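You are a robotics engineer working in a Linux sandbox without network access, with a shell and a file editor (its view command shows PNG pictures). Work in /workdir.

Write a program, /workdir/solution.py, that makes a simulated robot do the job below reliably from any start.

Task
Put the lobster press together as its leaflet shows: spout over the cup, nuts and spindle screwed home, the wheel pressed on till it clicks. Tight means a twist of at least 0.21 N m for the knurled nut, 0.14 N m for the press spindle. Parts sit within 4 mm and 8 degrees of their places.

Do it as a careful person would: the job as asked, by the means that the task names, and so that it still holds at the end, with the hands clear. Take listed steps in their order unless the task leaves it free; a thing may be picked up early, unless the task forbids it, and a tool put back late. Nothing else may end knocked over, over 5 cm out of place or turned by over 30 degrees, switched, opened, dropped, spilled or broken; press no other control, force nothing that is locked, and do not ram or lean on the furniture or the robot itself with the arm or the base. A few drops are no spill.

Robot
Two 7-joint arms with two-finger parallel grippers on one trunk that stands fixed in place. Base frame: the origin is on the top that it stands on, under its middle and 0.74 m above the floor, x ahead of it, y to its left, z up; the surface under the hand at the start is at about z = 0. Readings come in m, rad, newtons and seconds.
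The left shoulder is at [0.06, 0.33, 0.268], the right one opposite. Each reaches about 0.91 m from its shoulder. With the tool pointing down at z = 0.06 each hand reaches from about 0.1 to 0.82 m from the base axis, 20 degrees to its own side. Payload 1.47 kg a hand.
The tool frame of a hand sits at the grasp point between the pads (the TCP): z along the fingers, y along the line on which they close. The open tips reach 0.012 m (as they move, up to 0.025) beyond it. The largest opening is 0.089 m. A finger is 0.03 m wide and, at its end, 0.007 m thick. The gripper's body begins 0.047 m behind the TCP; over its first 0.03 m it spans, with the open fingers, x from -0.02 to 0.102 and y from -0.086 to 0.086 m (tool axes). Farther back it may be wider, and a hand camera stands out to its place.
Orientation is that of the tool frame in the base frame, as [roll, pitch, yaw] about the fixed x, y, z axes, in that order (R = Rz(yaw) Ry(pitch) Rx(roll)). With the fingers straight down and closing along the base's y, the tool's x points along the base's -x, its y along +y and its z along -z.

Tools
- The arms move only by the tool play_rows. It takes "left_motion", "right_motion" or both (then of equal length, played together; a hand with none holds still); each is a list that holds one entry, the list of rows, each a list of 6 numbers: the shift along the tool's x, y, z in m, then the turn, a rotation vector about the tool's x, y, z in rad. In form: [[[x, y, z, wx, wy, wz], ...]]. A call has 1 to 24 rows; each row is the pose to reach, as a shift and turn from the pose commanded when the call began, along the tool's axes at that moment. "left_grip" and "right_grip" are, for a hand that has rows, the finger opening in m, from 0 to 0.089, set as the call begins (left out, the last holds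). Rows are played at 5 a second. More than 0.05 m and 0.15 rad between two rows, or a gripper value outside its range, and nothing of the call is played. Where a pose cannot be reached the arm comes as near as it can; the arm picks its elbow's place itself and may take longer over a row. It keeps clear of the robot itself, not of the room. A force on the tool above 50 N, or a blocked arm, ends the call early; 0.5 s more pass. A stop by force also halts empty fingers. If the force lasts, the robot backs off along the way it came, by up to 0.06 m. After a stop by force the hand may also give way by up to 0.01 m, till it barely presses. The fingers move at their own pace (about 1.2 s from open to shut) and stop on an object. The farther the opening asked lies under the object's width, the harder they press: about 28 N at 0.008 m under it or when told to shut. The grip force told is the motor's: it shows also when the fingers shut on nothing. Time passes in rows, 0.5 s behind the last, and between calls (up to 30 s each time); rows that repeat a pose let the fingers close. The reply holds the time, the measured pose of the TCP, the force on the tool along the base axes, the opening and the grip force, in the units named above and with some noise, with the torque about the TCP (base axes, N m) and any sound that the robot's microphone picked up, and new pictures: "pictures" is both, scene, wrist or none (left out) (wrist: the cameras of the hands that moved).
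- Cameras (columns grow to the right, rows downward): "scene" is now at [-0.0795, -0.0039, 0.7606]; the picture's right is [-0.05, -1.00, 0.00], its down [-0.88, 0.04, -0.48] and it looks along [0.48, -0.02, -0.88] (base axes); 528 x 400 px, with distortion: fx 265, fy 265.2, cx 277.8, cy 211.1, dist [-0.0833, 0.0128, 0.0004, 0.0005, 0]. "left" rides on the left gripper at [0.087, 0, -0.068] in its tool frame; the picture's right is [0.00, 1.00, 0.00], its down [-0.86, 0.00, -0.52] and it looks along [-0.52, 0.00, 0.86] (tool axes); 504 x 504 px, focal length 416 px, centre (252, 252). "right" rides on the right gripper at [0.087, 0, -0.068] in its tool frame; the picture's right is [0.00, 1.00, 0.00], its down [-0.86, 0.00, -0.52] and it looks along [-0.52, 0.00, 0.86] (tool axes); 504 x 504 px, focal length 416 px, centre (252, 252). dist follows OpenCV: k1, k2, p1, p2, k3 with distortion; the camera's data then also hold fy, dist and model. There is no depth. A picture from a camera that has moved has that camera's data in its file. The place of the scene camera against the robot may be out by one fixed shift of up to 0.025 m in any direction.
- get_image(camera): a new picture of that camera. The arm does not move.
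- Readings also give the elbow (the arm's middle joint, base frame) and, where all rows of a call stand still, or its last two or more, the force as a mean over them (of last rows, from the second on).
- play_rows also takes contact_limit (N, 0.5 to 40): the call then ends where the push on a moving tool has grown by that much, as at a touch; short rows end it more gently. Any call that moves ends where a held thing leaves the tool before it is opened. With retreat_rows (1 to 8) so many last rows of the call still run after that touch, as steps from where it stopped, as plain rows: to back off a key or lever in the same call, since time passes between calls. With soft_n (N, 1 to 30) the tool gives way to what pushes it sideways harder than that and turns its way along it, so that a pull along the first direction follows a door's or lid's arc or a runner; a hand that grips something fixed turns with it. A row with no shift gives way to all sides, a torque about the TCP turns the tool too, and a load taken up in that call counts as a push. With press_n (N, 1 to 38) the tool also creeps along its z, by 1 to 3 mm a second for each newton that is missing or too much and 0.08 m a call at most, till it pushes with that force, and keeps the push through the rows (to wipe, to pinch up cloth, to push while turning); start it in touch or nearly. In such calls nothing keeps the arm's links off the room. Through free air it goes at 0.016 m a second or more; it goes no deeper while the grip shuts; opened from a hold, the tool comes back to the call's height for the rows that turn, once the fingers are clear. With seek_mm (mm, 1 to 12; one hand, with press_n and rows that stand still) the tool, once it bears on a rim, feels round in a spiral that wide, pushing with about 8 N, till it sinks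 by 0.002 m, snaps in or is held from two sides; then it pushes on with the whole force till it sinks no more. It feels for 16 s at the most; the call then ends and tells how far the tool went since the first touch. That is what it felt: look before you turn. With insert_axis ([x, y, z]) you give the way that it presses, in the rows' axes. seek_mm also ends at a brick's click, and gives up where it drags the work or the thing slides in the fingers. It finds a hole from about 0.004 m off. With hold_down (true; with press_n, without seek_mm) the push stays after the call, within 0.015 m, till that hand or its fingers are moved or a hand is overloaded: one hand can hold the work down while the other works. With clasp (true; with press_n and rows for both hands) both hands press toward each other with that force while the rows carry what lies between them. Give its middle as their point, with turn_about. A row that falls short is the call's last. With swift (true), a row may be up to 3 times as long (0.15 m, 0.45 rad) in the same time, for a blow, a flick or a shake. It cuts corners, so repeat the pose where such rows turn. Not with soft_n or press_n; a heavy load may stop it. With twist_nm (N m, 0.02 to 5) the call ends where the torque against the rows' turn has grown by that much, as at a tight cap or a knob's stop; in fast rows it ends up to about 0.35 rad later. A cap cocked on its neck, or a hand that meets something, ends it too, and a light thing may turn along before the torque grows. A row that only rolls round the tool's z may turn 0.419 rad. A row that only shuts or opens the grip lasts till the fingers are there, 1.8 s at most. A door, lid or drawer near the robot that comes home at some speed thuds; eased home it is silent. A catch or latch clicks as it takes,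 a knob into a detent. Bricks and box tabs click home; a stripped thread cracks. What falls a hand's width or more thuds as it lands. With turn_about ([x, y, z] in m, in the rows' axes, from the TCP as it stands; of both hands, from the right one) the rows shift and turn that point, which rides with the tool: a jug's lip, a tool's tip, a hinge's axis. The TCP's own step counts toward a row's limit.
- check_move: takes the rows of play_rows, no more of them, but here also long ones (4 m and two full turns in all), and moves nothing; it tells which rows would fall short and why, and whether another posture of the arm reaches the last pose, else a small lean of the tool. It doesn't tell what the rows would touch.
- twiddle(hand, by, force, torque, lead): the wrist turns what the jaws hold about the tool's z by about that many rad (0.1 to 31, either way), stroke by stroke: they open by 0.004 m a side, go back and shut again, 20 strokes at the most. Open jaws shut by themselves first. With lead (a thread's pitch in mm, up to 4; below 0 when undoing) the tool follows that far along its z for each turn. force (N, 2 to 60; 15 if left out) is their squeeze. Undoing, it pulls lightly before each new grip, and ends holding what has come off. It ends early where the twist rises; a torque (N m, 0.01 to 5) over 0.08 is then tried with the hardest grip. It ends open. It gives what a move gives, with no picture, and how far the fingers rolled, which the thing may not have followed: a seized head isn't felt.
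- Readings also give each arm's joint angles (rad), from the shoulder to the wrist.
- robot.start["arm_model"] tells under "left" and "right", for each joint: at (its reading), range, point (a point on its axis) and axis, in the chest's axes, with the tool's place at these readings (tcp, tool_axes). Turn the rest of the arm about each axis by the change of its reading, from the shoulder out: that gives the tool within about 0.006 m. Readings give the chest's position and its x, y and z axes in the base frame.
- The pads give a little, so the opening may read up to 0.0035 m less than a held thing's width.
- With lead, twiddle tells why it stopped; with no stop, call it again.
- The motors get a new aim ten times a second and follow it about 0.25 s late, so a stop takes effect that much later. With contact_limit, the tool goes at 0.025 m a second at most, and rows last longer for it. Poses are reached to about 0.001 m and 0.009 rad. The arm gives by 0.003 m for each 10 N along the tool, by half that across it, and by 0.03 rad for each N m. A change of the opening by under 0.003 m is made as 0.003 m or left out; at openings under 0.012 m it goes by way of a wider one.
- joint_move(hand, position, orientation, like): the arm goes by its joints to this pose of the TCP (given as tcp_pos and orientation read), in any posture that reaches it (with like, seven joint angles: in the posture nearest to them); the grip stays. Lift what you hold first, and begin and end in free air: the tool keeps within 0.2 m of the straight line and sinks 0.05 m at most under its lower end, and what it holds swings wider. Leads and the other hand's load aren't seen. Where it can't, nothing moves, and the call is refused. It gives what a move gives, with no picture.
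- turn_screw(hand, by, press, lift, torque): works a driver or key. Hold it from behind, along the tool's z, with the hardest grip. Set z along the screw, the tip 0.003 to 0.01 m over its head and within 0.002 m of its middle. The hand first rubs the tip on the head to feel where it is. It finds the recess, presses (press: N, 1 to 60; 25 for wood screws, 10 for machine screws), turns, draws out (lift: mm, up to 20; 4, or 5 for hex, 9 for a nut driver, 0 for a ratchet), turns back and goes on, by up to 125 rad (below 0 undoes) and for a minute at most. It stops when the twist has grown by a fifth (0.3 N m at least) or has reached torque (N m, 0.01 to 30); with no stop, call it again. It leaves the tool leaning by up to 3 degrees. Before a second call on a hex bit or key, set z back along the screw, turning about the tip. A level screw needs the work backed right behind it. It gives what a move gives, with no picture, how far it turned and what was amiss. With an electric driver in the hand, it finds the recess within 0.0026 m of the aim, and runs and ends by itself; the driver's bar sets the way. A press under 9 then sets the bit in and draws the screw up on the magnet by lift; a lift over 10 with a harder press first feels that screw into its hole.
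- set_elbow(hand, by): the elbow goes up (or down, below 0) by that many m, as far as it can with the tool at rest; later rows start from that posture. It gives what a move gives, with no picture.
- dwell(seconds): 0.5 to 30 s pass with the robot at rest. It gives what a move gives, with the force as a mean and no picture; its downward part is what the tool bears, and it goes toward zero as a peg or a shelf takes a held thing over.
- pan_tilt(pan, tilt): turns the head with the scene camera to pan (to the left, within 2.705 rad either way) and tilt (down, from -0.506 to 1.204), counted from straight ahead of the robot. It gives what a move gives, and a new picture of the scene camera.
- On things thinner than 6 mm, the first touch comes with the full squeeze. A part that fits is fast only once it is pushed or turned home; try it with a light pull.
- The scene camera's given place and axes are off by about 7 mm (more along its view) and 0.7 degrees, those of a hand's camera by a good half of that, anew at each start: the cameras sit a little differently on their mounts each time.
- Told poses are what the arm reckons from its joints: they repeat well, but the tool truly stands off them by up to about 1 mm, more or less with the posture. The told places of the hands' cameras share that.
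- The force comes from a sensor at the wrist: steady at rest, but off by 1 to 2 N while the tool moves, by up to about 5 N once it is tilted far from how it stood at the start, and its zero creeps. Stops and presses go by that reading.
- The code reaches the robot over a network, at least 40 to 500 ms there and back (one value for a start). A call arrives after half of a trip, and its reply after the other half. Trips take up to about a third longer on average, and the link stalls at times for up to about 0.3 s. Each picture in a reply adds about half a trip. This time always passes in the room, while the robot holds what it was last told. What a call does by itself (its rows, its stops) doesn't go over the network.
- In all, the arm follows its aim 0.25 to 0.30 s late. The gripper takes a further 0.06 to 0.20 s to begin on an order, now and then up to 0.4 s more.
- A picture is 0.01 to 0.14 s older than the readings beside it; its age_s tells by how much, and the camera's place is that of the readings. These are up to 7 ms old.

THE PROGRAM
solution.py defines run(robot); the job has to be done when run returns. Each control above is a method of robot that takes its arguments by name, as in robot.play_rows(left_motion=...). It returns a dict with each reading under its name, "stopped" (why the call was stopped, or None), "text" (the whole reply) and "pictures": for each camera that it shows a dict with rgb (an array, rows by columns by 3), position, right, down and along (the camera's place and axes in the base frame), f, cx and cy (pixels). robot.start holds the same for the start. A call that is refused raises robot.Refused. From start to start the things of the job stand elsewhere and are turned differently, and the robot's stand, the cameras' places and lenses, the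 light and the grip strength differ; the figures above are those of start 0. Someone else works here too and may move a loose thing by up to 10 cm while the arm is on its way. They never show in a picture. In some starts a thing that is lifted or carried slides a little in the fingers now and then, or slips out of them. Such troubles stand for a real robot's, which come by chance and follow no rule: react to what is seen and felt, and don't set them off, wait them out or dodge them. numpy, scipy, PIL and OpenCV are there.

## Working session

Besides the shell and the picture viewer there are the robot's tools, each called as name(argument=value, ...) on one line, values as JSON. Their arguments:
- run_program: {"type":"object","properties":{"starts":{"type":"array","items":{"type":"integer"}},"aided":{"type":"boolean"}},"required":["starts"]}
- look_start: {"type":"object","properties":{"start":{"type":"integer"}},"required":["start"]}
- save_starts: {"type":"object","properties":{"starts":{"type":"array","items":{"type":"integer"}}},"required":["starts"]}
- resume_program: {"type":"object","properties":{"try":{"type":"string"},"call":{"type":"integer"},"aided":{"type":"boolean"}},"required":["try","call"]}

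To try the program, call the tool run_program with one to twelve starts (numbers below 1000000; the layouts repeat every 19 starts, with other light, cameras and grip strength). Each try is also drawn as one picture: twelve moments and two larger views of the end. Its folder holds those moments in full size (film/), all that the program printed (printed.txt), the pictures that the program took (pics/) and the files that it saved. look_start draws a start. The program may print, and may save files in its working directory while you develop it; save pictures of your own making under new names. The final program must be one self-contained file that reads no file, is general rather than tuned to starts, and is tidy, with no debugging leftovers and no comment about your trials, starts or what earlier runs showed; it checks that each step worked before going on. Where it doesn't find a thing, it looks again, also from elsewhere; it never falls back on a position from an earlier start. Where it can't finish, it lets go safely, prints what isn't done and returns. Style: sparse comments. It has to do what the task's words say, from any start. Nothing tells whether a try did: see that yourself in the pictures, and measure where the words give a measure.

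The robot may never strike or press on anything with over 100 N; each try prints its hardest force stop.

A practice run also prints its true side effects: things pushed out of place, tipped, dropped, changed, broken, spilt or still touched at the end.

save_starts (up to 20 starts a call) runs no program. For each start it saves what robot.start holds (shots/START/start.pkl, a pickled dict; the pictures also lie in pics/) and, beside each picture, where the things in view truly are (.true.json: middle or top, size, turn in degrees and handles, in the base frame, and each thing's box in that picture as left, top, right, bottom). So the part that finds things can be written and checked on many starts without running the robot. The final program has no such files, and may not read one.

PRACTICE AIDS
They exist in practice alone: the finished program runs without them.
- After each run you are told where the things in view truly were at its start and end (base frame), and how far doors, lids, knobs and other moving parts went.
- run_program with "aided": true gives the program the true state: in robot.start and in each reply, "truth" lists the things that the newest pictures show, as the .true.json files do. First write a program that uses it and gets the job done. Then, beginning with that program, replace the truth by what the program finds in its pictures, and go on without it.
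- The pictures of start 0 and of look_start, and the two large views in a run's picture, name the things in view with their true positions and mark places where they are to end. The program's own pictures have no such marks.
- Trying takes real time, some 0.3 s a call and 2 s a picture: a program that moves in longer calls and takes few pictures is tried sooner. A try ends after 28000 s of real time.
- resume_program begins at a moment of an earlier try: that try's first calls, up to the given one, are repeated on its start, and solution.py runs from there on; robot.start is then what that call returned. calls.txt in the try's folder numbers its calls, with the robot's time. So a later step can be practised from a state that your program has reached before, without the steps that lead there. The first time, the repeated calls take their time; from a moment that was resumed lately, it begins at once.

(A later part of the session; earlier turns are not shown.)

View /workdir/runs/002_start1/pics/000_scene.png

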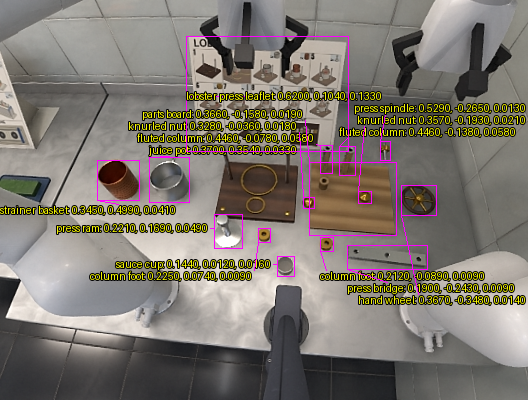

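View /workdir/runs/002_start1/pics/000_left.png

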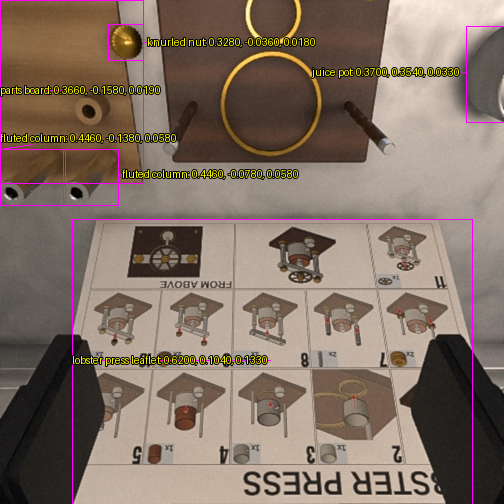

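```bash
cd /workdir; mkdir -p dev; cat > dev/base0.py <<'E'
import math, pickle
import numpy as np
import cv2
from scipy.spatial.transform import Rotation as Rot

def rpy(o): return Rot.from_euler('xyz', o).as_matrix()
def Rz(a): return Rot.from_rotvec([0,0,a]).as_matrix()
def Ry(a): return Rot.from_rotvec([0,a,0]).as_matrix()
def Rx(a): return Rot.from_rotvec([a,0,0]).as_matrix()
DOWN=np.diag([-1.,1.,-1.])
class B:
    def __init__(s, robot):
        s.r=robot; s.last=robot.start; s.n=0; s.log=[]
    def pose(s,h): return np.array(s.last[h+'_tcp_pos']), rpy(s.last[h+'_orientation'])
    def call(s,name,**k):
        r=getattr(s.r,name)(**k)
        if 'left_tcp_pos' in r: s.last=r
        return r
    def show(s,h,tag=''):
        r=s.last
        print(tag,'t',r['clock'],r[h+'_tcp_pos'],r[h+'_orientation'],'F',r[h+'_contact_force'],'T',r[h+'_torque'],'gap',r[h+'_finger_gap'],r[h+'_grip_force'],'J',r[h+'_joint angles'],'STOP',r['stopped'])
    def go(s,h,p,R=None,grip=None,step=0.04,rstep=0.13,hold=0,**k):
        while True:
            p0,R0=s.pose(h)
            R1=R0 if R is None else R
            d=R0.T@(np.array(p)-p0); w=Rot.from_matrix(R0.T@R1).as_rotvec()
            n=max(1,int(math.ceil(max(np.linalg.norm(d)/step,np.linalg.norm(w)/rstep))))
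            m=min(n,24-hold)
            rows=[list(map(float,np.r_[d,w]*(i+1)/n)) for i in range(m)]
            rows+= [rows[-1]]*hold
            a={h+'_motion':[rows]}
            if grip is not None: a[h+'_grip']=grip
            r=s.call('play_rows',**a,**k)
            if m==n or r['stopped']: return r
    def pic(s,cam,name):
        r=s.r.get_image(camera=cam)
        p=r['pictures'][cam]
        pickle.dump(dict(p,truth=r.get('truth'),state={k:v for k,v in s.last.items() if k!='pictures'}),open(f'{name}.pkl','wb'))
        return p
CAM=np.array([0.087,0,-0.068])
E
cat dev/base0.py > solution.py; cat >> solution.py <<'E'

def run(robot):
    b=B(robot)
    h='left'
    R=Ry(-0.6)@DOWN
    r=b.go('right',[0.25,-0.3,0.4])
    print(r['text']); print(r.keys())
    k=0
    for y in [0.24,0.15,0.06,-0.03]:
        for z,x in [(0.30,0.40),(0.20,0.36)]:
            c=np.array([x,y,z])
            b.go(h,c-R@CAM,R,grip=0.089)
            b.show(h)
            b.pic(h,f'leaf{k}'); k+=1
    c=np.array([0.25,0.104,0.30])
    b.go(h,c-R@CAM,R); b.pic(h,f'leaf{k}')
    r=robot.get_image(camera='scene'); print(r.keys(), r['text'])
E
```

```text
(no output)
```

run_program(starts=[1], aided=true)

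```text
start 1: the program ran to its end; ended at 20 s after 20 calls; force stops 0; side effects: none; picture: runs/003_start1/film.png
truly, at the start (base frame, m): juice pot middle [0.37, 0.354, 0.033], turned 92.0 degrees; strainer basket middle [0.345, 0.499, 0.041], turned 14.0 degrees; press ram middle [0.221, 0.169, 0.049], turned -122.0 degrees; sauce cup middle [0.144, 0.012, 0.016], turned 171.0 degrees; column foot middle [0.225, 0.074, 0.009], turned -71.0 degrees; fluted column middle [0.446, -0.078, 0.058], turned -90.0 degrees; column foot middle [0.212, -0.089, 0.009], turned 171.0 degrees; fluted column middle [0.446, -0.138, 0.058], turned -90.0 degrees; press bridge middle [0.19, -0.243, 0.009], turned -93.0 degrees; knurled nut middle [0.357, -0.193, 0.021], turned -101.0 degrees; knurled nut middle [0.328, -0.036, 0.018], turned 100.0 degrees; press spindle middle [0.529, -0.265, 0.013], turned -147.0 degrees; hand wheel middle [0.367, -0.348, 0.014], turned -155.0 degrees; lobster press leaflet middle [0.62, 0.104, 0.133], turned -90.0 degrees; parts board middle [0.366, -0.158, 0.019], turned -90.0 degrees
truly, at the end (base frame, m): juice pot middle [0.37, 0.354, 0.033], turned 92.0 degrees; strainer basket middle [0.345, 0.499, 0.041], turned 14.0 degrees; press ram middle [0.221, 0.169, 0.049], turned -122.0 degrees; sauce cup middle [0.144, 0.012, 0.016], turned 171.0 degrees; column foot middle [0.225, 0.074, 0.009], turned -71.0 degrees; fluted column middle [0.446, -0.078, 0.058], turned -90.0 degrees; column foot middle [0.212, -0.089, 0.009], turned 171.0 degrees; fluted column middle [0.446, -0.138, 0.058], turned -90.0 degrees; press bridge middle [0.19, -0.243, 0.009], turned -93.0 degrees; knurled nut middle [0.357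, -0.193, 0.021], turned -101.0 degrees; knurled nut middle [0.328, -0.036, 0.018], turned 100.0 degrees; press spindle middle [0.529, -0.265, 0.013], turned -147.0 degrees; hand wheel middle [0.367, -0.348, 0.014], turned -155.0 degrees; lobster press leaflet middle [0.62, 0.104, 0.133], turned -90.0 degrees; parts board middle [0.366, -0.158, 0.019], turned -90.0 degrees
the tool's z of: [6.283, -1.92]
the right forearm leant on something, up to 44 N
chest position: [0.0, -0.0001, 0.2679]
chest axes: [[1.0, 0.0, 0.0], [0.0, 1.0, 0.0], [0.0, 0.0, 1.0]]
head pan, tilt: [0.094, 1.089]
hardest press of base, trunk or arm so far: 44 N
stops so far: 1
stopped in row 3 (right hand): the arm was blocked (forearm on something outside); the commanded pose is now the measured one
dict_keys(['stopped', 'text', 'clock', 'left_tcp_pos', 'left_orientation', 'left_contact_force', 'left_torque', 'left_finger_gap', 'left_grip_force', 'left_joint angles', 'left_elbow', 'right_tcp_pos', 'right_orientation', 'right_contact_force', 'right_torque', 'right_finger_gap', 'right_grip_force', 'right_joint angles', 'right_elbow', "right joints allow a turn about the tool's z of", 'the right forearm leant on something, up to 44 N', 'chest position', 'chest axes', 'head pan, tilt', 'hardest press of base, trunk or arm so far', 'stops so far', 'stopped in row 3 (right hand)', 'truth', 'pictures'])
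 t 3.8 [0.5096, 0.2395, 0.293] [-3.136, 0.599, -3.136] F [0.0, -0.3, -0.6] T [0.03, -0.06, 0.05] gap 0.0888 0.0 J [0.424, -0.445, -0.188, 2.505, -0.424, 0.522, -2.599] STOP None
 t 5.2 [0.4712, 0.2405, 0.1929] [3.133, 0.602, 3.138] F [-0.3, 0.0, -0.7] T [-0.01, -0.09, 0.02] gap 0.0888 0.1 J [0.255, -0.394, -0.084, 2.768, -0.661, 0.218, -2.367] STOP None
 t 7.2 [0.5096, 0.1501, 0.2933] [-3.138, 0.602, -3.14] F [-0.2, -0.4, -1.1] T [0.05, -0.11, 0.06] gap 0.0888 0.0 J [0.44, -0.326, 0.003, 2.396, -0.464, 0.564, -2.365] STOP None
 t 9.4 [0.4702, 0.1503, 0.1938] [-3.141, 0.595, 3.138] F [-0.2, -0.3, -1.0] T [0.04, -0.1, 0.05] gap 0.0888 0.1 J [0.325, -0.283, 0.103, 2.635, -0.726, 0.312, -2.072] STOP None
 t 11.8 [0.51, 0.0606, 0.293] [-3.14, 0.606, -3.136] F [0.0, -0.3, -0.9] T [0.04, -0.08, 0.05] gap 0.0888 0.1 J [0.45, -0.161, 0.176, 2.22, -0.541, 0.646, -2.14] STOP None
 t 14.0 [0.4698, 0.0596, 0.1929] [3.136, 0.597, 3.134] F [0.0, -0.3, -0.6] T [0.04, -0.05, 0.05] gap 0.0888 0.1 J [0.414, -0.112, 0.234, 2.435, -0.813, 0.454, -1.817] STOP None
 t 15.6 [0.5104, -0.0292, 0.2928] [-3.136, 0.595, -3.141] F [-0.2, -0.3, -0.6] T [0.04, -0.08, 0.05] gap 0.0888 0.1 J [0.492, 0.044, 0.302, 1.977, -0.621, 0.775, -1.977] STOP None
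 t 17.1 [0.4702, -0.0304, 0.1937] [-3.142, 0.602, 3.142] F [-0.1, -0.1, -0.6] T [0.01, -0.07, 0.03] gap 0.0888 0.2 J [0.522, 0.091, 0.309, 2.185, -0.866, 0.616, -1.656] STOP None
dict_keys(['stopped', 'text', 'taken', 'truth', 'pictures']) taken
```

```bash
cd /workdir; ls -R runs/003_start1 | head -60; head -30 runs/003_start1/printed.txt; cat runs/003_start1/calls.txt | head
```

```text
runs/003_start1:
calls.txt
film
film.png
leaf0.pkl
leaf1.pkl
leaf2.pkl
leaf3.pkl
leaf4.pkl
leaf5.pkl
leaf6.pkl
leaf7.pkl
leaf8.pkl
pics
printed.txt
solution.py

runs/003_start1/film:
00_0s.png
01_0s.png
02_5s.png
03_5s.png
04_12s.png
05_12s.png
06_17s.png
07_17s.png
08_20s.png
09_20s.png
10_20s.png
11_20s.png

runs/003_start1/pics:
000_left.json
000_left.png
000_right.json
000_right.png
000_scene.json
000_scene.png
003_left.json
003_left.png
006_left.json
006_left.png
008_left.json
008_left.png
010_left.json
010_left.png
013_left.json
013_left.png
015_left.json
015_left.png
017_left.json
017_left.png
020_left.json
020_left.png
022_left.json
022_left.png
023_scene.json
023_scene.png
clock: 1.9
left_tcp_pos: [0.3826, 0.0849, 0.3954]
left_orientation: [-3.14, 0.002, 3.141]
left_contact_force: [-0.1, -0.3, -0.2]
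left_torque: [0.04, -0.02, 0.0]
left_finger_gap: 0.0888
left_grip_force: 0.1
left_joint angles: [0.648, -0.225, 0.002, 1.798, 0.0, 1.566, -2.491]
left_elbow: [0.0491, 0.338, 0.565]
right_tcp_pos: [0.3078, -0.2359, 0.4078]
right_orientation: [3.141, 0.0, -3.142]
right_contact_force: [0.0, 0.0, 0.0]
right_torque: [0.0, 0.01, 0.01]
right_finger_gap: 0.0888
right_grip_force: 0.1
right_joint angles: [0.283, -0.667, 0.047, 2.1, 0.03, 1.707, -2.817]
right_elbow: [-0.0749, -0.3669, 0.5309]
right joints allow a turn about the tool's z of: [6.283, -1.92]
the right forearm leant on something, up to 44 N
chest position: [0.0, -0.0001, 0.2679]
chest axes: [[1.0, 0.0, 0.0], [0.0, 1.0, 0.0], [0.0, 0.0, 1.0]]
head pan, tilt: [0.094, 1.089]
hardest press of base, trunk or arm so far: 44 N
stops so far: 1
stopped in row 3 (right hand): the arm was blocked (forearm on something outside); the commanded pose is now the measured one
dict_keys(['stopped', 'text', 'clock', 'left_tcp_pos', 'left_orientation', 'left_contact_force', 'left_torque', 'left_finger_gap', 'left_grip_force', 'left_joint angles', 'left_elbow', 'right_tcp_pos', 'right_orientation', 'right_contact_force', 'right_torque', 'right_finger_gap', 'right_grip_force', 'right_joint angles', 'right_elbow', "right joints allow a turn about the tool's z of", 'the right forearm leant on something, up to 44 N', 'chest position', 'chest axes', 'head pan, tilt', 'hardest press of base, trunk or arm so far', 'stops so far', 'stopped in row 3 (right hand)', 'truth', 'pictures'])
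 t 3.8 [0.5096, 0.2395, 0.293] [-3.136, 0.599, -3.136] F [0.0, -0.3, -0.6] T [0.03, -0.06, 0.05] gap 0.0888 0.0 J [0.424, -0.445, -0.188, 2.505, -0.424, 0.522, -2.599] STOP None
 t 5.2 [0.4712, 0.2405, 0.1929] [3.133, 0.602, 3.138] F [-0.3, 0.0, -0.7] T [-0.01, -0.09, 0.02] gap 0.0888 0.1 J [0.255, -0.394, -0.084, 2.768, -0.661, 0.218, -2.367] STOP None
 t 7.2 [0.5096, 0.1501, 0.2933] [-3.138, 0.602, -3.14] F [-0.2, -0.4, -1.1] T [0.05, -0.11, 0.06] gap 0.0888 0.0 J [0.44, -0.326, 0.003, 2.396, -0.464, 0.564, -2.365] STOP None
 t 9.4 [0.4702, 0.1503, 0.1938] [-3.141, 0.595, 3.138] F [-0.2, -0.3, -1.0] T [0.04, -0.1, 0.05] gap 0.0888 0.1 J [0.325, -0.283, 0.103, 2.635, -0.726, 0.312, -2.072] STOP None
1 1.9 s play_rows
2 3.8 s play_rows
3 3.9 s get_image
4 5.2 s play_rows
5 5.5 s get_image
6 7.2 s play_rows
7 7.3 s get_image
8 9.4 s play_rows
9 9.5 s get_image
10 11.8 s play_rows
```

View /workdir/runs/003_start1/film.png

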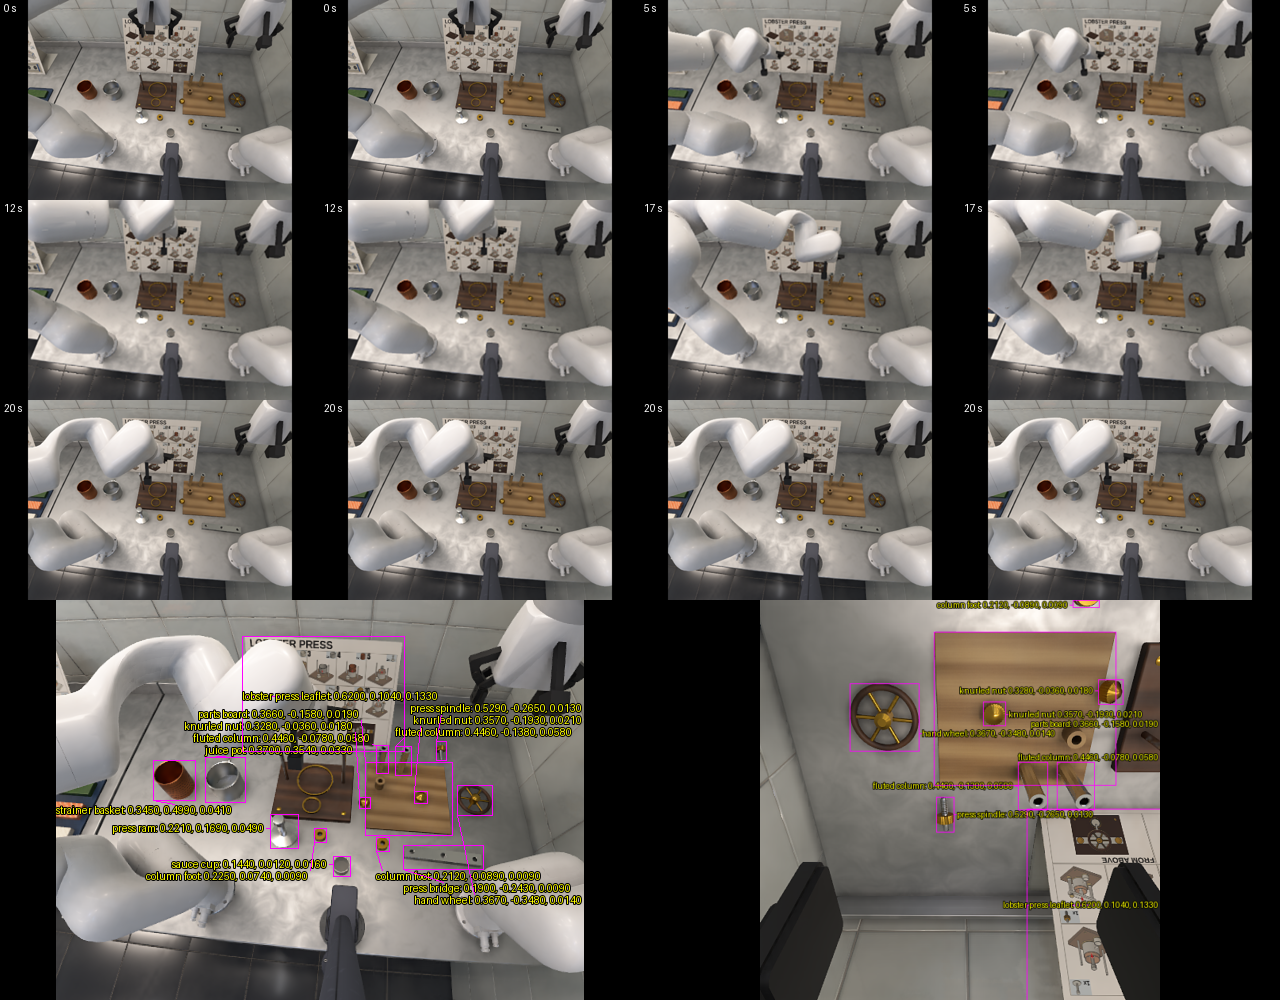

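```bash
cd /workdir; cat > tmp/leaf.py <<'E'
import pickle, cv2, numpy as np
ims=[cv2.rotate(pickle.load(open(f'runs/003_start1/leaf{k}.pkl','rb'))['rgb'][:,:,::-1].copy(),cv2.ROTATE_180) for k in range(9)]
cv2.imwrite('tmp/a.png',np.vstack([np.hstack(ims[0:8:2]),np.hstack(ims[1:8:2])]))
cv2.imwrite('tmp/b.png',cv2.resize(ims[8],None,fx=2,fy=2,interpolation=cv2.INTER_CUBIC))
E
python3 tmp/leaf.py
```

```text
(no output)
```

View /workdir/tmp/a.png

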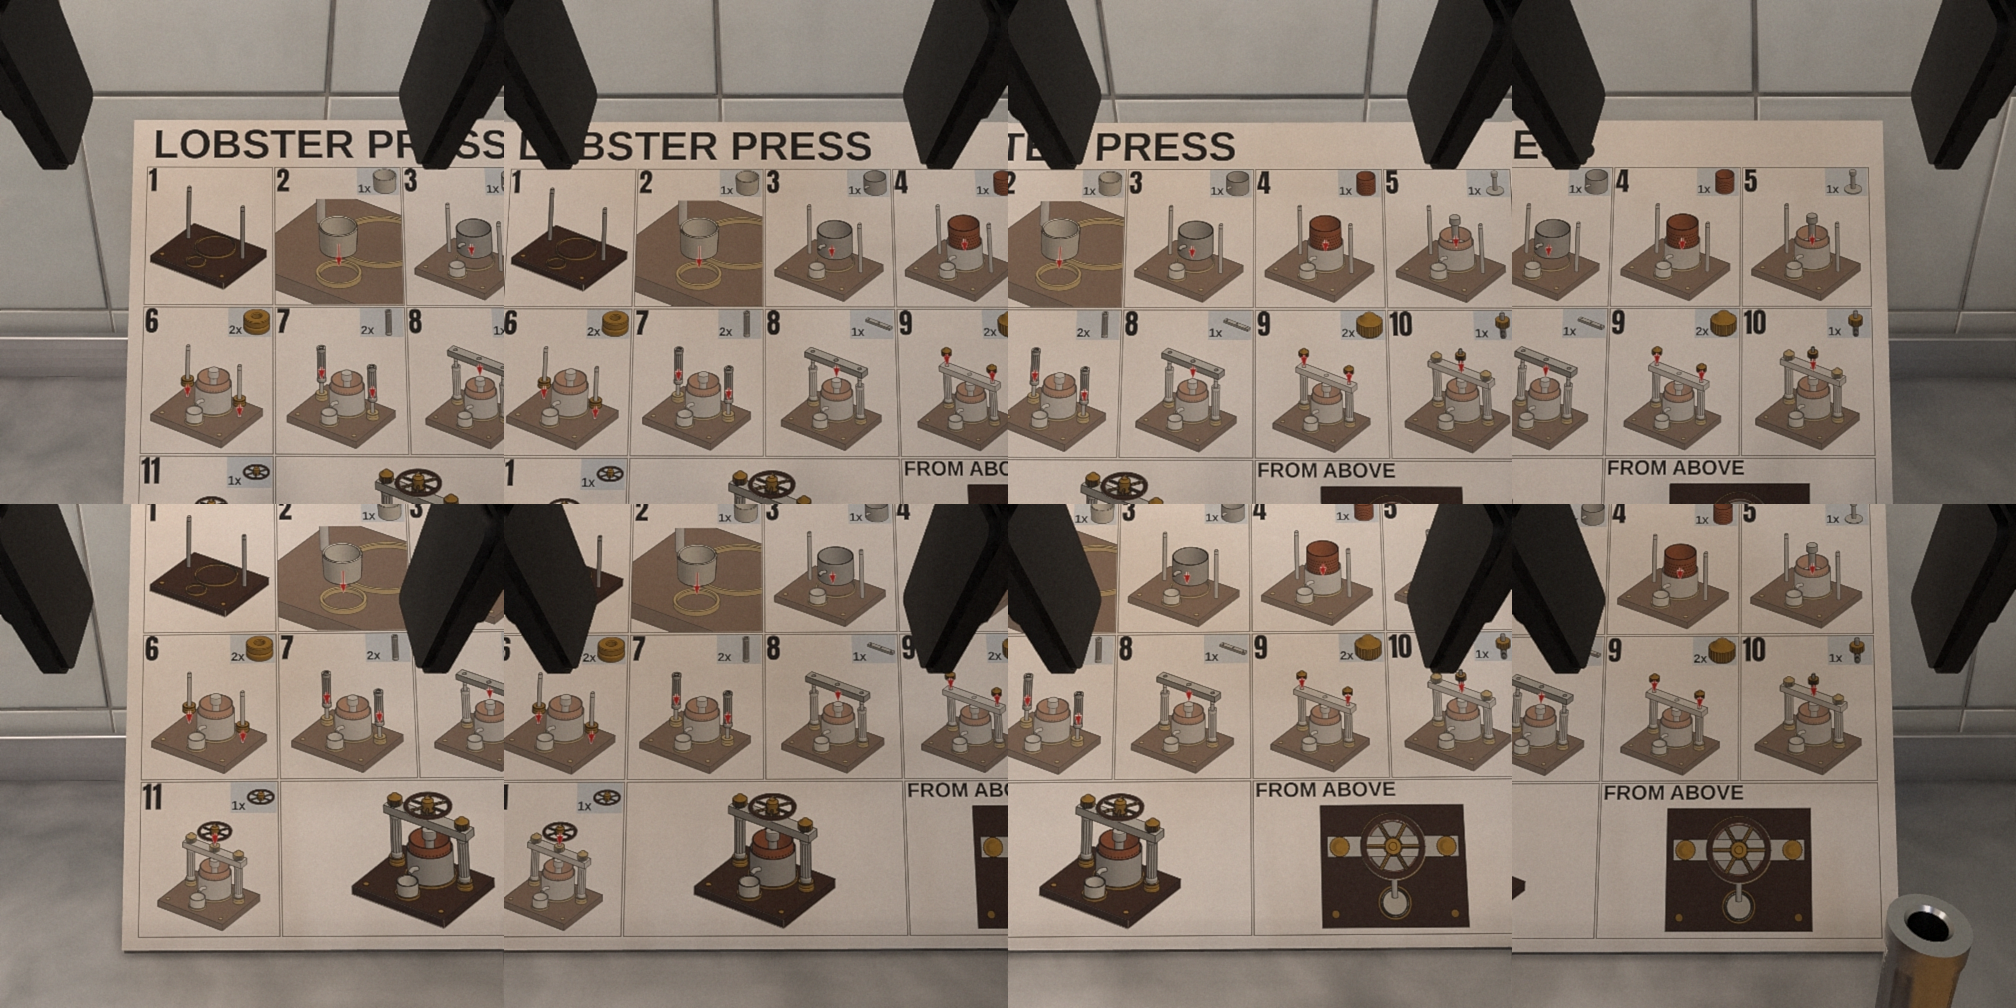

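```bash
cd /workdir; cat dev/base0.py > solution.py; cat >> solution.py <<'E'

def look(b,h,target,dist,elev,az,name):
    # camera looks at target along a ray with given depression and azimuth
    R=Rz(az)@Ry(-(math.pi/2-elev-0.546))@DOWN
    al=R@np.array([-0.52,0,0.855]); dn=R@np.array([-0.855,0,-0.52])
    c=np.array(target)-dist*al+dn*dist*0.18
    p=c-R@CAM
    p0,_=b.pose(h)
    b.go(h,p,R); b.show(h,name)
    b.pic(h,name)

def run(robot):
    b=B(robot)
    k=0
    for pan,tilt in [(-0.8,0.7),(-1.57,0.7),(-2.3,0.7),(-1.57,0.1),(0,0.1),(0.8,0.7),(1.57,0.7),(2.5,0.7)]:
        r=robot.pan_tilt(pan=pan,tilt=tilt)
        pickle.dump(r['pictures']['scene'],open(f'room{k}.pkl','wb')); k+=1
    h='left'
    R=Ry(-0.6)@DOWN
    k=0
    for x,y,z in [(0.475,-0.06,0.23),(0.44,0.27,0.14),(0.44,0.12,0.14)]:
        c=np.array([x,y,z]); p=c-R@CAM
        p0,_=b.pose(h)
        b.go(h,[0.45,p0[1],0.33],R)
        b.go(h,[0.45,y,0.33],R)
        b.go(h,np.array([x,y,z])-R@CAM+[-0.04,0,0.03],R)
        b.show(h)
        b.pic(h,f'leaf{k}'); k+=1
E
```

```text
(no output)
```

run_program(starts=[1])

```text
start 1: the program ran to its end; ended at 32 s after 20 calls; force stops 0; side effects: none; picture: runs/004_start1/film.png
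truly, at the start (base frame, m): juice pot middle [0.37, 0.354, 0.033], turned 92.0 degrees; strainer basket middle [0.345, 0.499, 0.041], turned 14.0 degrees; press ram middle [0.221, 0.169, 0.049], turned -122.0 degrees; sauce cup middle [0.144, 0.012, 0.016], turned 171.0 degrees; column foot middle [0.225, 0.074, 0.009], turned -71.0 degrees; fluted column middle [0.446, -0.078, 0.058], turned -90.0 degrees; column foot middle [0.212, -0.089, 0.009], turned 171.0 degrees; fluted column middle [0.446, -0.138, 0.058], turned -90.0 degrees; press bridge middle [0.19, -0.243, 0.009], turned -93.0 degrees; knurled nut middle [0.357, -0.193, 0.021], turned -101.0 degrees; knurled nut middle [0.328, -0.036, 0.018], turned 100.0 degrees; press spindle middle [0.529, -0.265, 0.013], turned -147.0 degrees; hand wheel middle [0.367, -0.348, 0.014], turned -155.0 degrees; lobster press leaflet middle [0.62, 0.104, 0.133], turned -90.0 degrees; parts board middle [0.366, -0.158, 0.019], turned -90.0 degrees
truly, at the end (base frame, m): fluted column middle [0.446, -0.078, 0.058], turned -90.0 degrees; fluted column middle [0.446, -0.138, 0.058], turned -90.0 degrees; knurled nut middle [0.357, -0.193, 0.021], turned -101.0 degrees; knurled nut middle [0.328, -0.036, 0.018], turned 100.0 degrees; press spindle middle [0.529, -0.265, 0.013], turned -147.0 degrees; hand wheel middle [0.367, -0.348, 0.014], turned -155.0 degrees; lobster press leaflet middle [0.62, 0.104, 0.133], turned -90.0 degrees; parts board middle [0.366, -0.158, 0.019], turned -90.0 degrees
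 t 19.7 [0.5456, -0.0598, 0.2527] [-3.141, 0.597, -3.138] F [-0.4, 0.1, -0.9] T [-0.01, -0.11, 0.01] gap 0.0888 0.1 J [0.539, 0.241, 0.265, 1.843, -0.726, 0.752, -1.89] STOP None
 t 26.3 [0.5109, 0.2693, 0.1636] [3.14, 0.605, -3.14] F [0.1, -0.4, -0.8] T [0.04, -0.04, 0.06] gap 0.0888 0.1 J [0.218, -0.175, -0.199, 2.669, -0.859, 0.059, -2.283] STOP None
 t 32.0 [0.5096, 0.12, 0.1634] [3.136, 0.602, 3.14] F [-0.3, -0.4, -1.2] T [0.04, -0.13, 0.06] gap 0.0888 0.1 J [0.326, -0.04, 0.108, 2.461, -0.979, 0.29, -1.815] STOP None
```

```bash
cd /workdir; cat > tmp/leaf.py <<'E'
import pickle, cv2, numpy as np
ims=[cv2.rotate(pickle.load(open(f'runs/004_start1/leaf{k}.pkl','rb'))['rgb'][:,:,::-1].copy(),cv2.ROTATE_180) for k in range(3)]
cv2.imwrite('tmp/a.png',cv2.resize(np.hstack(ims),None,fx=1.3,fy=1.3,interpolation=cv2.INTER_CUBIC))
ims=[pickle.load(open(f'runs/004_start1/room{k}.pkl','rb'))['rgb'][:,:,::-1].copy() for k in range(8)]
cv2.imwrite('tmp/b.png',np.vstack([np.hstack(ims[:4]),np.hstack(ims[4:])]))
E
python3 tmp/leaf.py
```

```text
(no output)
```

View /workdir/tmp/a.png

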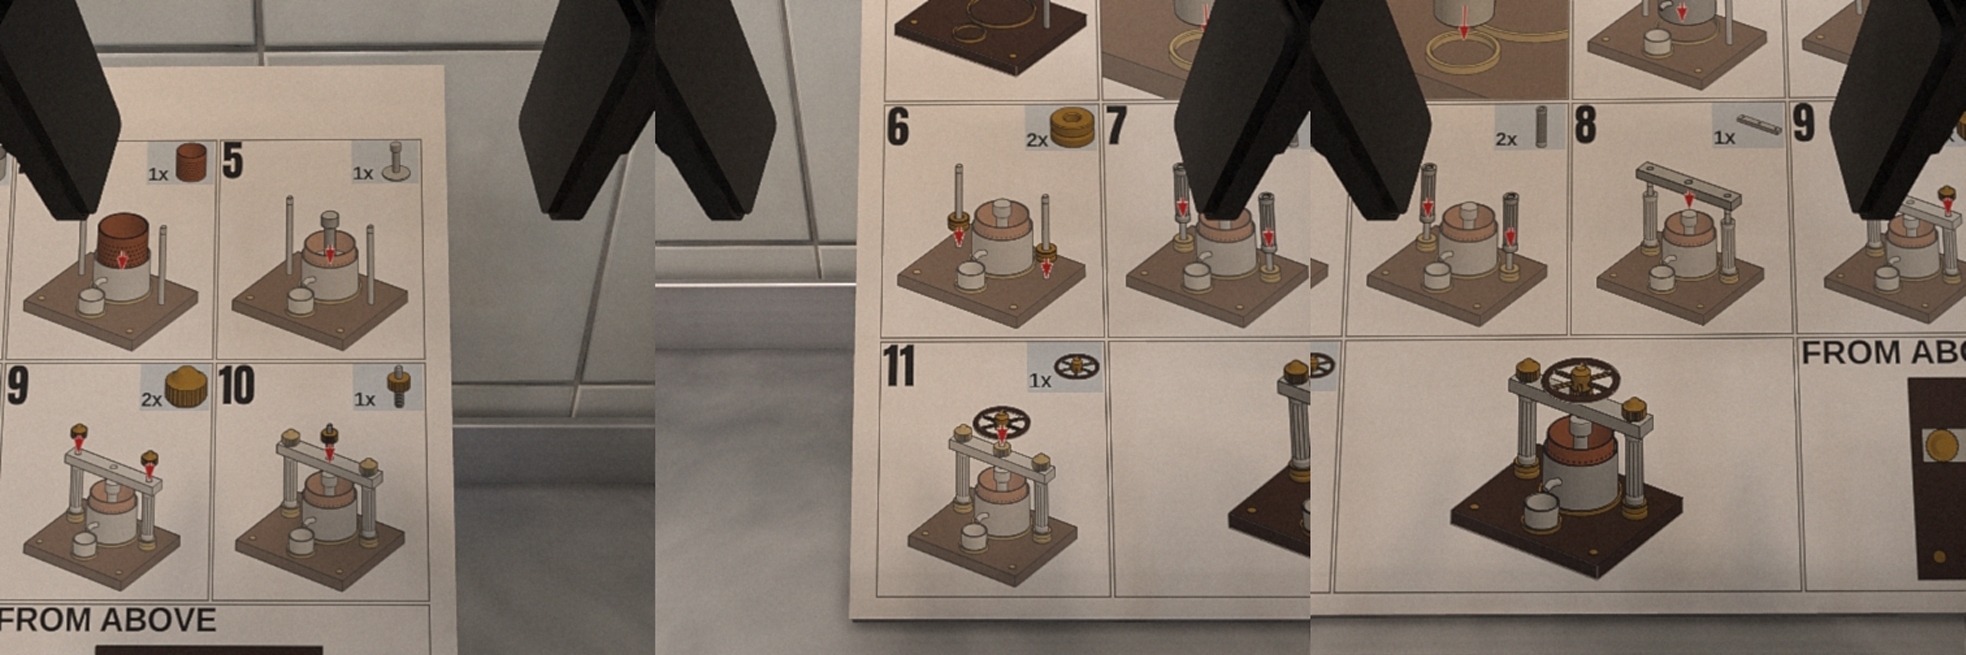

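View /workdir/tmp/b.png

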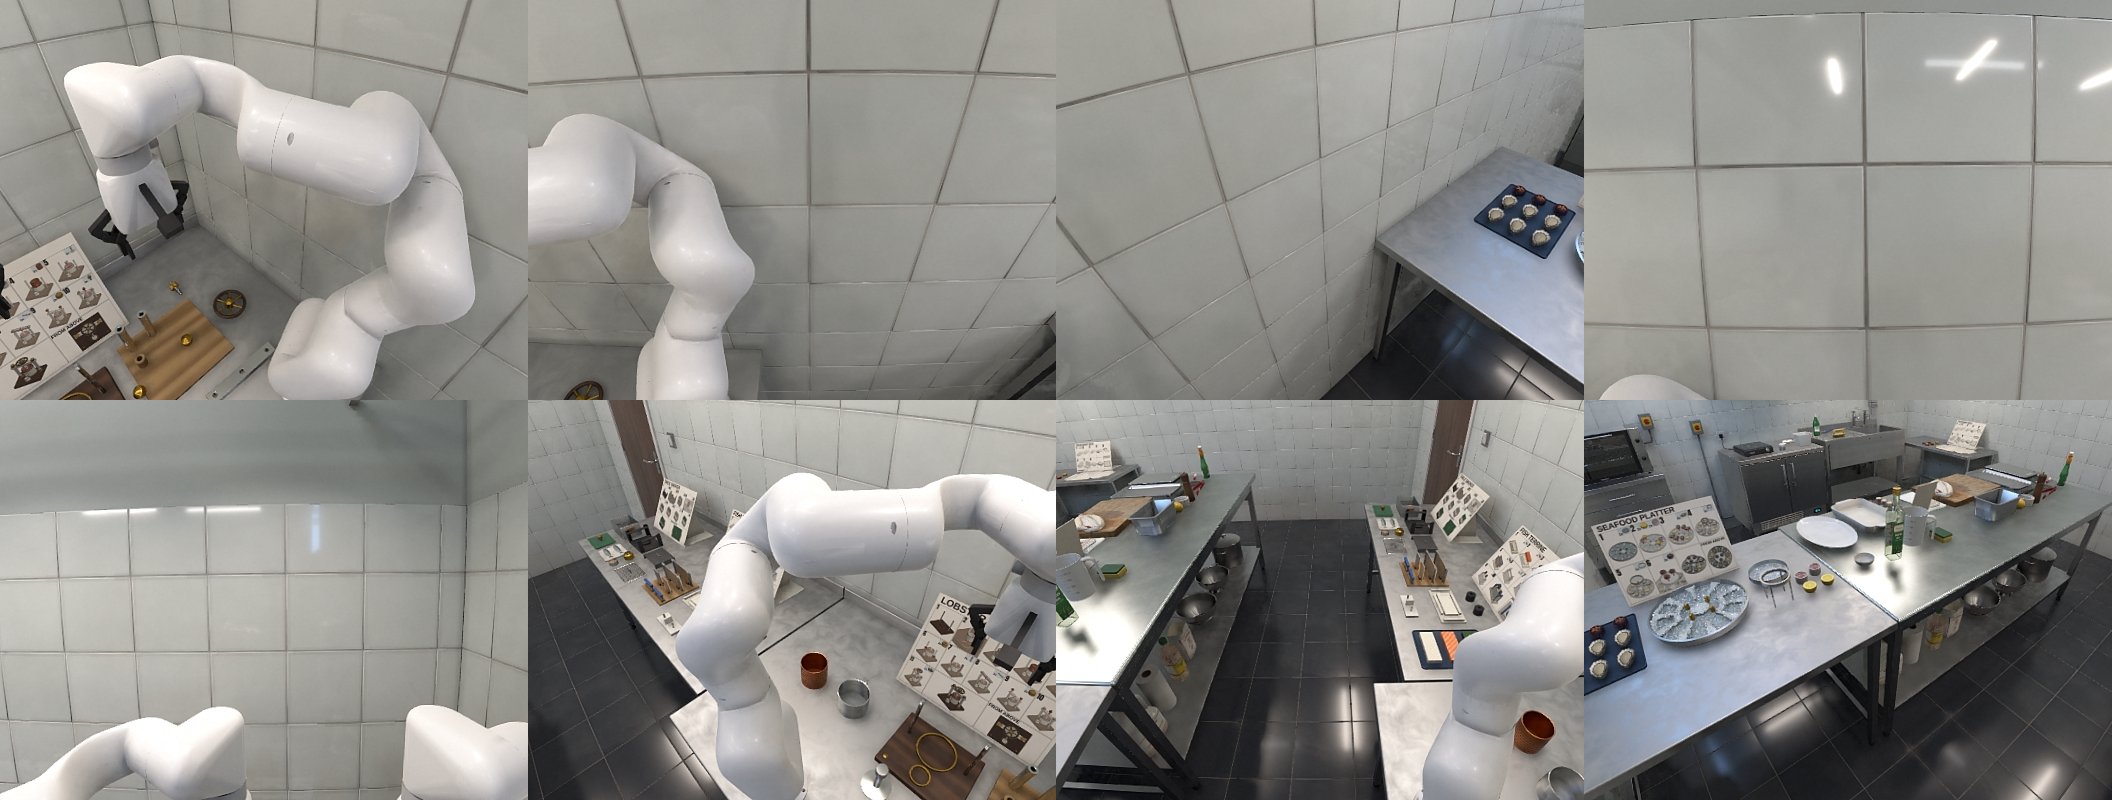

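```bash
cd /workdir; cat > dev/kin0.py <<'E'
import numpy as np, pickle, cv2
from scipy.spatial.transform import Rotation as Rot
def fk(m,q,chest=np.array([0,0,0.268])):
    R=np.eye(3); t=np.zeros(3); fr=[]
    for a,p,q0,qi in zip(m['axis'],m['point'],m['at'],q):
        a=np.array(a)/np.linalg.norm(a); p=np.array(p)
        Ri=Rot.from_rotvec(a*(qi-q0)).as_matrix()
        t=t+R@(p-Ri@p); R=R@Ri
        fr.append((R@p+t+chest,R@a))
    return R@np.array(m['tcp'])+t+chest, R@np.array(m['tool_axes']).T, fr
def proj(c,P):
    P=np.atleast_2d(P)-c['position']
    x=P@c['right'];y=P@c['down'];z=P@c['along']
    x=x/z;y=y/z
    if 'dist' in c:
        k1,k2,p1,p2,k3=c['dist']; r2=x*x+y*y; s=1+k1*r2+k2*r2*r2+k3*r2**3
        x,y=x*s+2*p1*x*y+p2*(r2+2*x*x), y*s+p1*(r2+2*y*y)+2*p2*x*y
    return np.c_[c['f']*x+c['cx'],c.get('fy',c['f'])*y+c['cy']]
def ray(c,uv):
    K=np.array([[c['f'],0,c['cx']],[0,c.get('fy',c['f']),c['cy']],[0,0,1]])
    n=cv2.undistortPoints(np.array(uv,float).reshape(-1,1,2),K,np.array(c.get('dist',[0,0,0,0,0.]),float)).reshape(-1,2)
    return n[:,:1]*c['right']+n[:,1:]*c['down']+c['along']
def onz(c,uv,z=0):
    d=ray(c,uv); return c['position']+d*((z-c['position'][2])/d[:,2:3])
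def start(i): return pickle.load(open(f'/workdir/shots/{i}/start.pkl','rb'))
E
cat > tmp/k.py <<'E'
import sys; sys.path.insert(0,'dev')
from kin0 import *
np.set_printoptions(precision=4,suppress=True,linewidth=200)
for i in (0,1,5):
  s=start(i)
  for h in ('left','right'):
    p,R,fr=fk(s['arm_model'][h],np.zeros(7))
    print(i,h,p,R.ravel().round(2))
    if i==0:
        for f in fr: print('   ',f)
for i in range(19):
    s=start(i); c=s['pictures']
    print(i,s['left_tcp_pos'],s['right_tcp_pos'],s['right_joint angles'],s['right_elbow'],'f',c['scene']['f'],c['left']['f'],c['right']['f'],c['left']['rgb'].shape[:2],c['scene']['rgb'].shape[:2],'dist' in c['left'])
# top views
ims=[]
for i in (1,2,9,16):
    c=start(i)['pictures']['scene']
    X,Y=np.meshgrid(np.arange(0.9,-0.2,-0.002),np.arange(0.8,-0.9,-0.002),indexing='ij')
    uv=proj(c,np.c_[X.ravel(),Y.ravel(),0*X.ravel()]).reshape(*X.shape,2).astype(np.float32)
    im=cv2.remap(c['rgb'][:,:,::-1].copy(),uv[...,0],uv[...,1],cv2.INTER_CUBIC)
    for y in np.arange(-0.8,0.8,0.1):
        u=int(round((0.8-y)/0.002)); cv2.line(im,(u,0),(u,550),(0,0,255),1); cv2.putText(im,f'{y:.1f}',(u+2,12),0,0.4,(0,0,255))
    for x in np.arange(-0.1,0.9,0.1):
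        v=int(round((0.9-x)/0.002)); cv2.line(im,(0,v),(30,v),(0,0,255),1); cv2.putText(im,f'{x:.1f}',(2,v-2),0,0.4,(0,0,255))
    ims.append(im)
cv2.imwrite('tmp/a.png',np.vstack([np.hstack(ims[:2]),np.hstack(ims[2:])]))
E
python3 tmp/k.py
```

```text
0 left [-0.041   0.3301  1.1504] [-1. -0. -0.  0. -1.  0. -0.  0.  1.]
    (array([0.06 , 0.33 , 0.268]), array([ 0.,  0., -1.]))
    (array([0.06 , 0.33 , 0.268]), array([ 0.,  1., -0.]))
    (array([0.06 , 0.33 , 0.561]), array([-0.0001,  0.    , -1.    ]))
    (array([0.1125, 0.33  , 0.5611]), array([-0.0001,  1.    , -0.    ]))
    (array([0.0351, 0.3299, 0.9036]), array([-0.    , -0.0001, -1.    ]))
    (array([0.0351, 0.3299, 0.9036]), array([-0.    ,  1.    , -0.0001]))
    (array([-0.0409,  0.33  ,  1.0006]), array([ 0., -0., -1.]))
0 right [-0.0411 -0.3299  1.1502] [-1. -0. -0.  0. -1.  0. -0.  0.  1.]
    (array([ 0.06 , -0.33 ,  0.268]), array([0., 0., 1.]))
    (array([ 0.06 , -0.33 ,  0.268]), array([ 0.,  1., -0.]))
    (array([ 0.06 , -0.33 ,  0.561]), array([0., 0., 1.]))
    (array([ 0.1126, -0.33  ,  0.561 ]), array([0., 1., 0.]))
    (array([ 0.0351, -0.33  ,  0.9034]), array([-0.0001,  0.0001,  1.    ]))
    (array([ 0.0351, -0.33  ,  0.9034]), array([ 0.0002,  1.    , -0.0001]))
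    (array([-0.041 , -0.33  ,  1.0004]), array([-0.    ,  0.0001,  1.    ]))
1 left [-0.0409  0.3299  1.1504] [-1.  0.  0. -0. -1.  0.  0. -0.  1.]
1 right [-0.0411 -0.3301  1.1503] [-1. -0. -0.  0. -1. -0. -0. -0.  1.]
5 left [-0.041   0.33    1.1503] [-1.  0.  0. -0. -1. -0.  0. -0.  1.]
5 right [-0.041  -0.33    1.1504] [-1.  0. -0. -0. -1. -0. -0. -0.  1.]
0 [0.4196, 0.1959, 0.3181] [0.3754, -0.1101, 0.3225] [0.942, -0.335, -0.281, 2.093, -0.093, 1.372, -2.447] [0.0431, -0.3781, 0.561] f 265.0 415.5 415.5 (504, 504) (400, 528) False
1 [0.3826, 0.0849, 0.3954] [0.3329, -0.2075, 0.4134] [0.351, -0.553, 0.047, 2.011, 0.024, 1.681, -2.749] [-0.044, -0.3651, 0.5451] f 302.9 415.5 415.5 (504, 504) (400, 528) False
2 [0.3907, -0.0326, 0.2945] [0.3764, -0.5483, 0.402] [-0.909, -0.298, 0.246, 1.836, 0.072, 1.595, 2.468] [0.0471, -0.2929, 0.5629] f 279.6 415.5 415.5 (504, 504) (400, 528) False
3 [0.3175, 0.043, 0.4098] [0.357, -0.2947, 0.372] [-0.939, -0.829, 0.618, 2.129, 0.447, 1.723, 2.723] [-0.0261, -0.161, 0.4979] f 264.3 415.5 415.5 (504, 504) (400, 528) False
4 [0.3864, 0.0619, 0.3322] [0.363, -0.2871, 0.3597] [1.285, -0.867, -0.674, 2.147, -0.503, 1.719, -2.414] [0.0361, -0.5281, 0.4892] f 261.6 415.5 415.5 (504, 504) (400, 528) False
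5 [0.3903, -0.0287, 0.3783] [0.186, -0.7103, 0.3248] [-1.175, -0.267, -0.065, 2.04, -0.017, 1.368, 1.908] [0.046, -0.306, 0.5639] f 299.5 415.5 415.5 (504, 504) (400, 528) False
6 [0.4627, -0.0121, 0.3558] [0.4317, -0.4035, 0.3914] [-1.1, -0.436, 0.677, 1.881, 0.269, 1.607, 2.683] [0.05, -0.238, 0.5509] f 275.3 415.5 415.5 (504, 504) (400, 528) False
7 [0.3791, 0.0987, 0.3947] [0.3608, -0.1526, 0.3183] [1.037, -0.487, -0.396, 2.203, -0.185, 1.396, -2.426] [0.029, -0.4218, 0.5499] f 249.1 415.5 415.5 (504, 504) (400, 528) False
8 [0.3085, 0.2409, 0.4141] [0.3846, -0.0729, 0.4181] [0.654, -0.173, 0.012, 1.679, 0.003, 1.635, -2.475] [0.061, -0.329, 0.5659] f 311.8 415.5 415.5 (504, 504) (400, 528) False
9 [0.4063, 0.2823, 0.3276] [0.3746, -0.114, 0.339] [0.967, -0.346, -0.302, 2.053, -0.101, 1.422, -2.443] [0.0431, -0.3821, 0.5612] f 268.0 415.5 415.5 (504, 504) (400, 528) False
10 [0.3499, 0.1743, 0.3846] [0.3859, -0.0685, 0.4208] [0.656, -0.159, 0.017, 1.658, 0.003, 1.642, -2.468] [0.064, -0.3261, 0.5661] f 283.0 415.5 415.5 (504, 504) (400, 528) False
11 [0.373, 0.1177, 0.3633] [0.3684, -0.28, 0.3857] [-0.934, -0.778, 0.648, 2.051, 0.445, 1.74, 2.782] [-0.0188, -0.17, 0.5062] f 242.4 415.5 415.5 (504, 504) (400, 528) False
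12 [0.3195, -0.0245, 0.3896] [0.3293, -0.4063, 0.369] [-0.82, -0.716, 0.339, 2.201, 0.22, 1.625, 2.594] [-0.0332, -0.2052, 0.5218] f 242.9 415.5 415.5 (504, 504) (400, 528) False
13 [0.4911, 0.4319, 0.3272] [0.3175, -0.0454, 0.3796] [0.742, -0.305, 0.077, 1.916, 0.023, 1.531, -2.327] [0.0289, -0.3531, 0.563] f 260.6 415.5 415.5 (504, 504) (400, 528) False
14 [0.3547, 0.2978, 0.3812] [0.3174, -0.0444, 0.3772] [0.721, -0.304, 0.094, 1.922, 0.031, 1.524, -2.332] [0.0278, -0.3508, 0.563] f 242.5 415.5 415.5 (504, 504) (400, 528) False
15 [0.3719, 0.1235, 0.3407] [0.3551, -0.1667, 0.3343] [0.497, -0.476, 0.009, 2.187, 0.0, 1.435, -2.644] [-0.018, -0.3708, 0.5524] f 256.7 415.5 415.5 (504, 504) (400, 528) False
16 [0.3182, 0.0411, 0.3903] [0.3721, -0.2751, 0.354] [1.272, -0.806, -0.686, 2.143, -0.475, 1.667, -2.433] [0.0381, -0.5149, 0.5001] f 267.1 415.5 415.5 (504, 504) (400, 528) False
17 [0.3915, -0.0182, 0.3872] [0.338, -0.3603, 0.3811] [-0.901, -0.77, 0.464, 2.15, 0.319, 1.702, 2.627] [-0.0269, -0.1821, 0.5109] f 315.4 415.5 415.5 (504, 504) (400, 528) False
18 [0.4627, -0.008, 0.3522] [0.3298, -0.3245, 0.3698] [1.129, -0.955, -0.581, 2.187, -0.476, 1.796, -2.489] [-0.0049, -0.536, 0.473] f 261.7 415.5 415.5 (504, 504) (400, 528) False
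```

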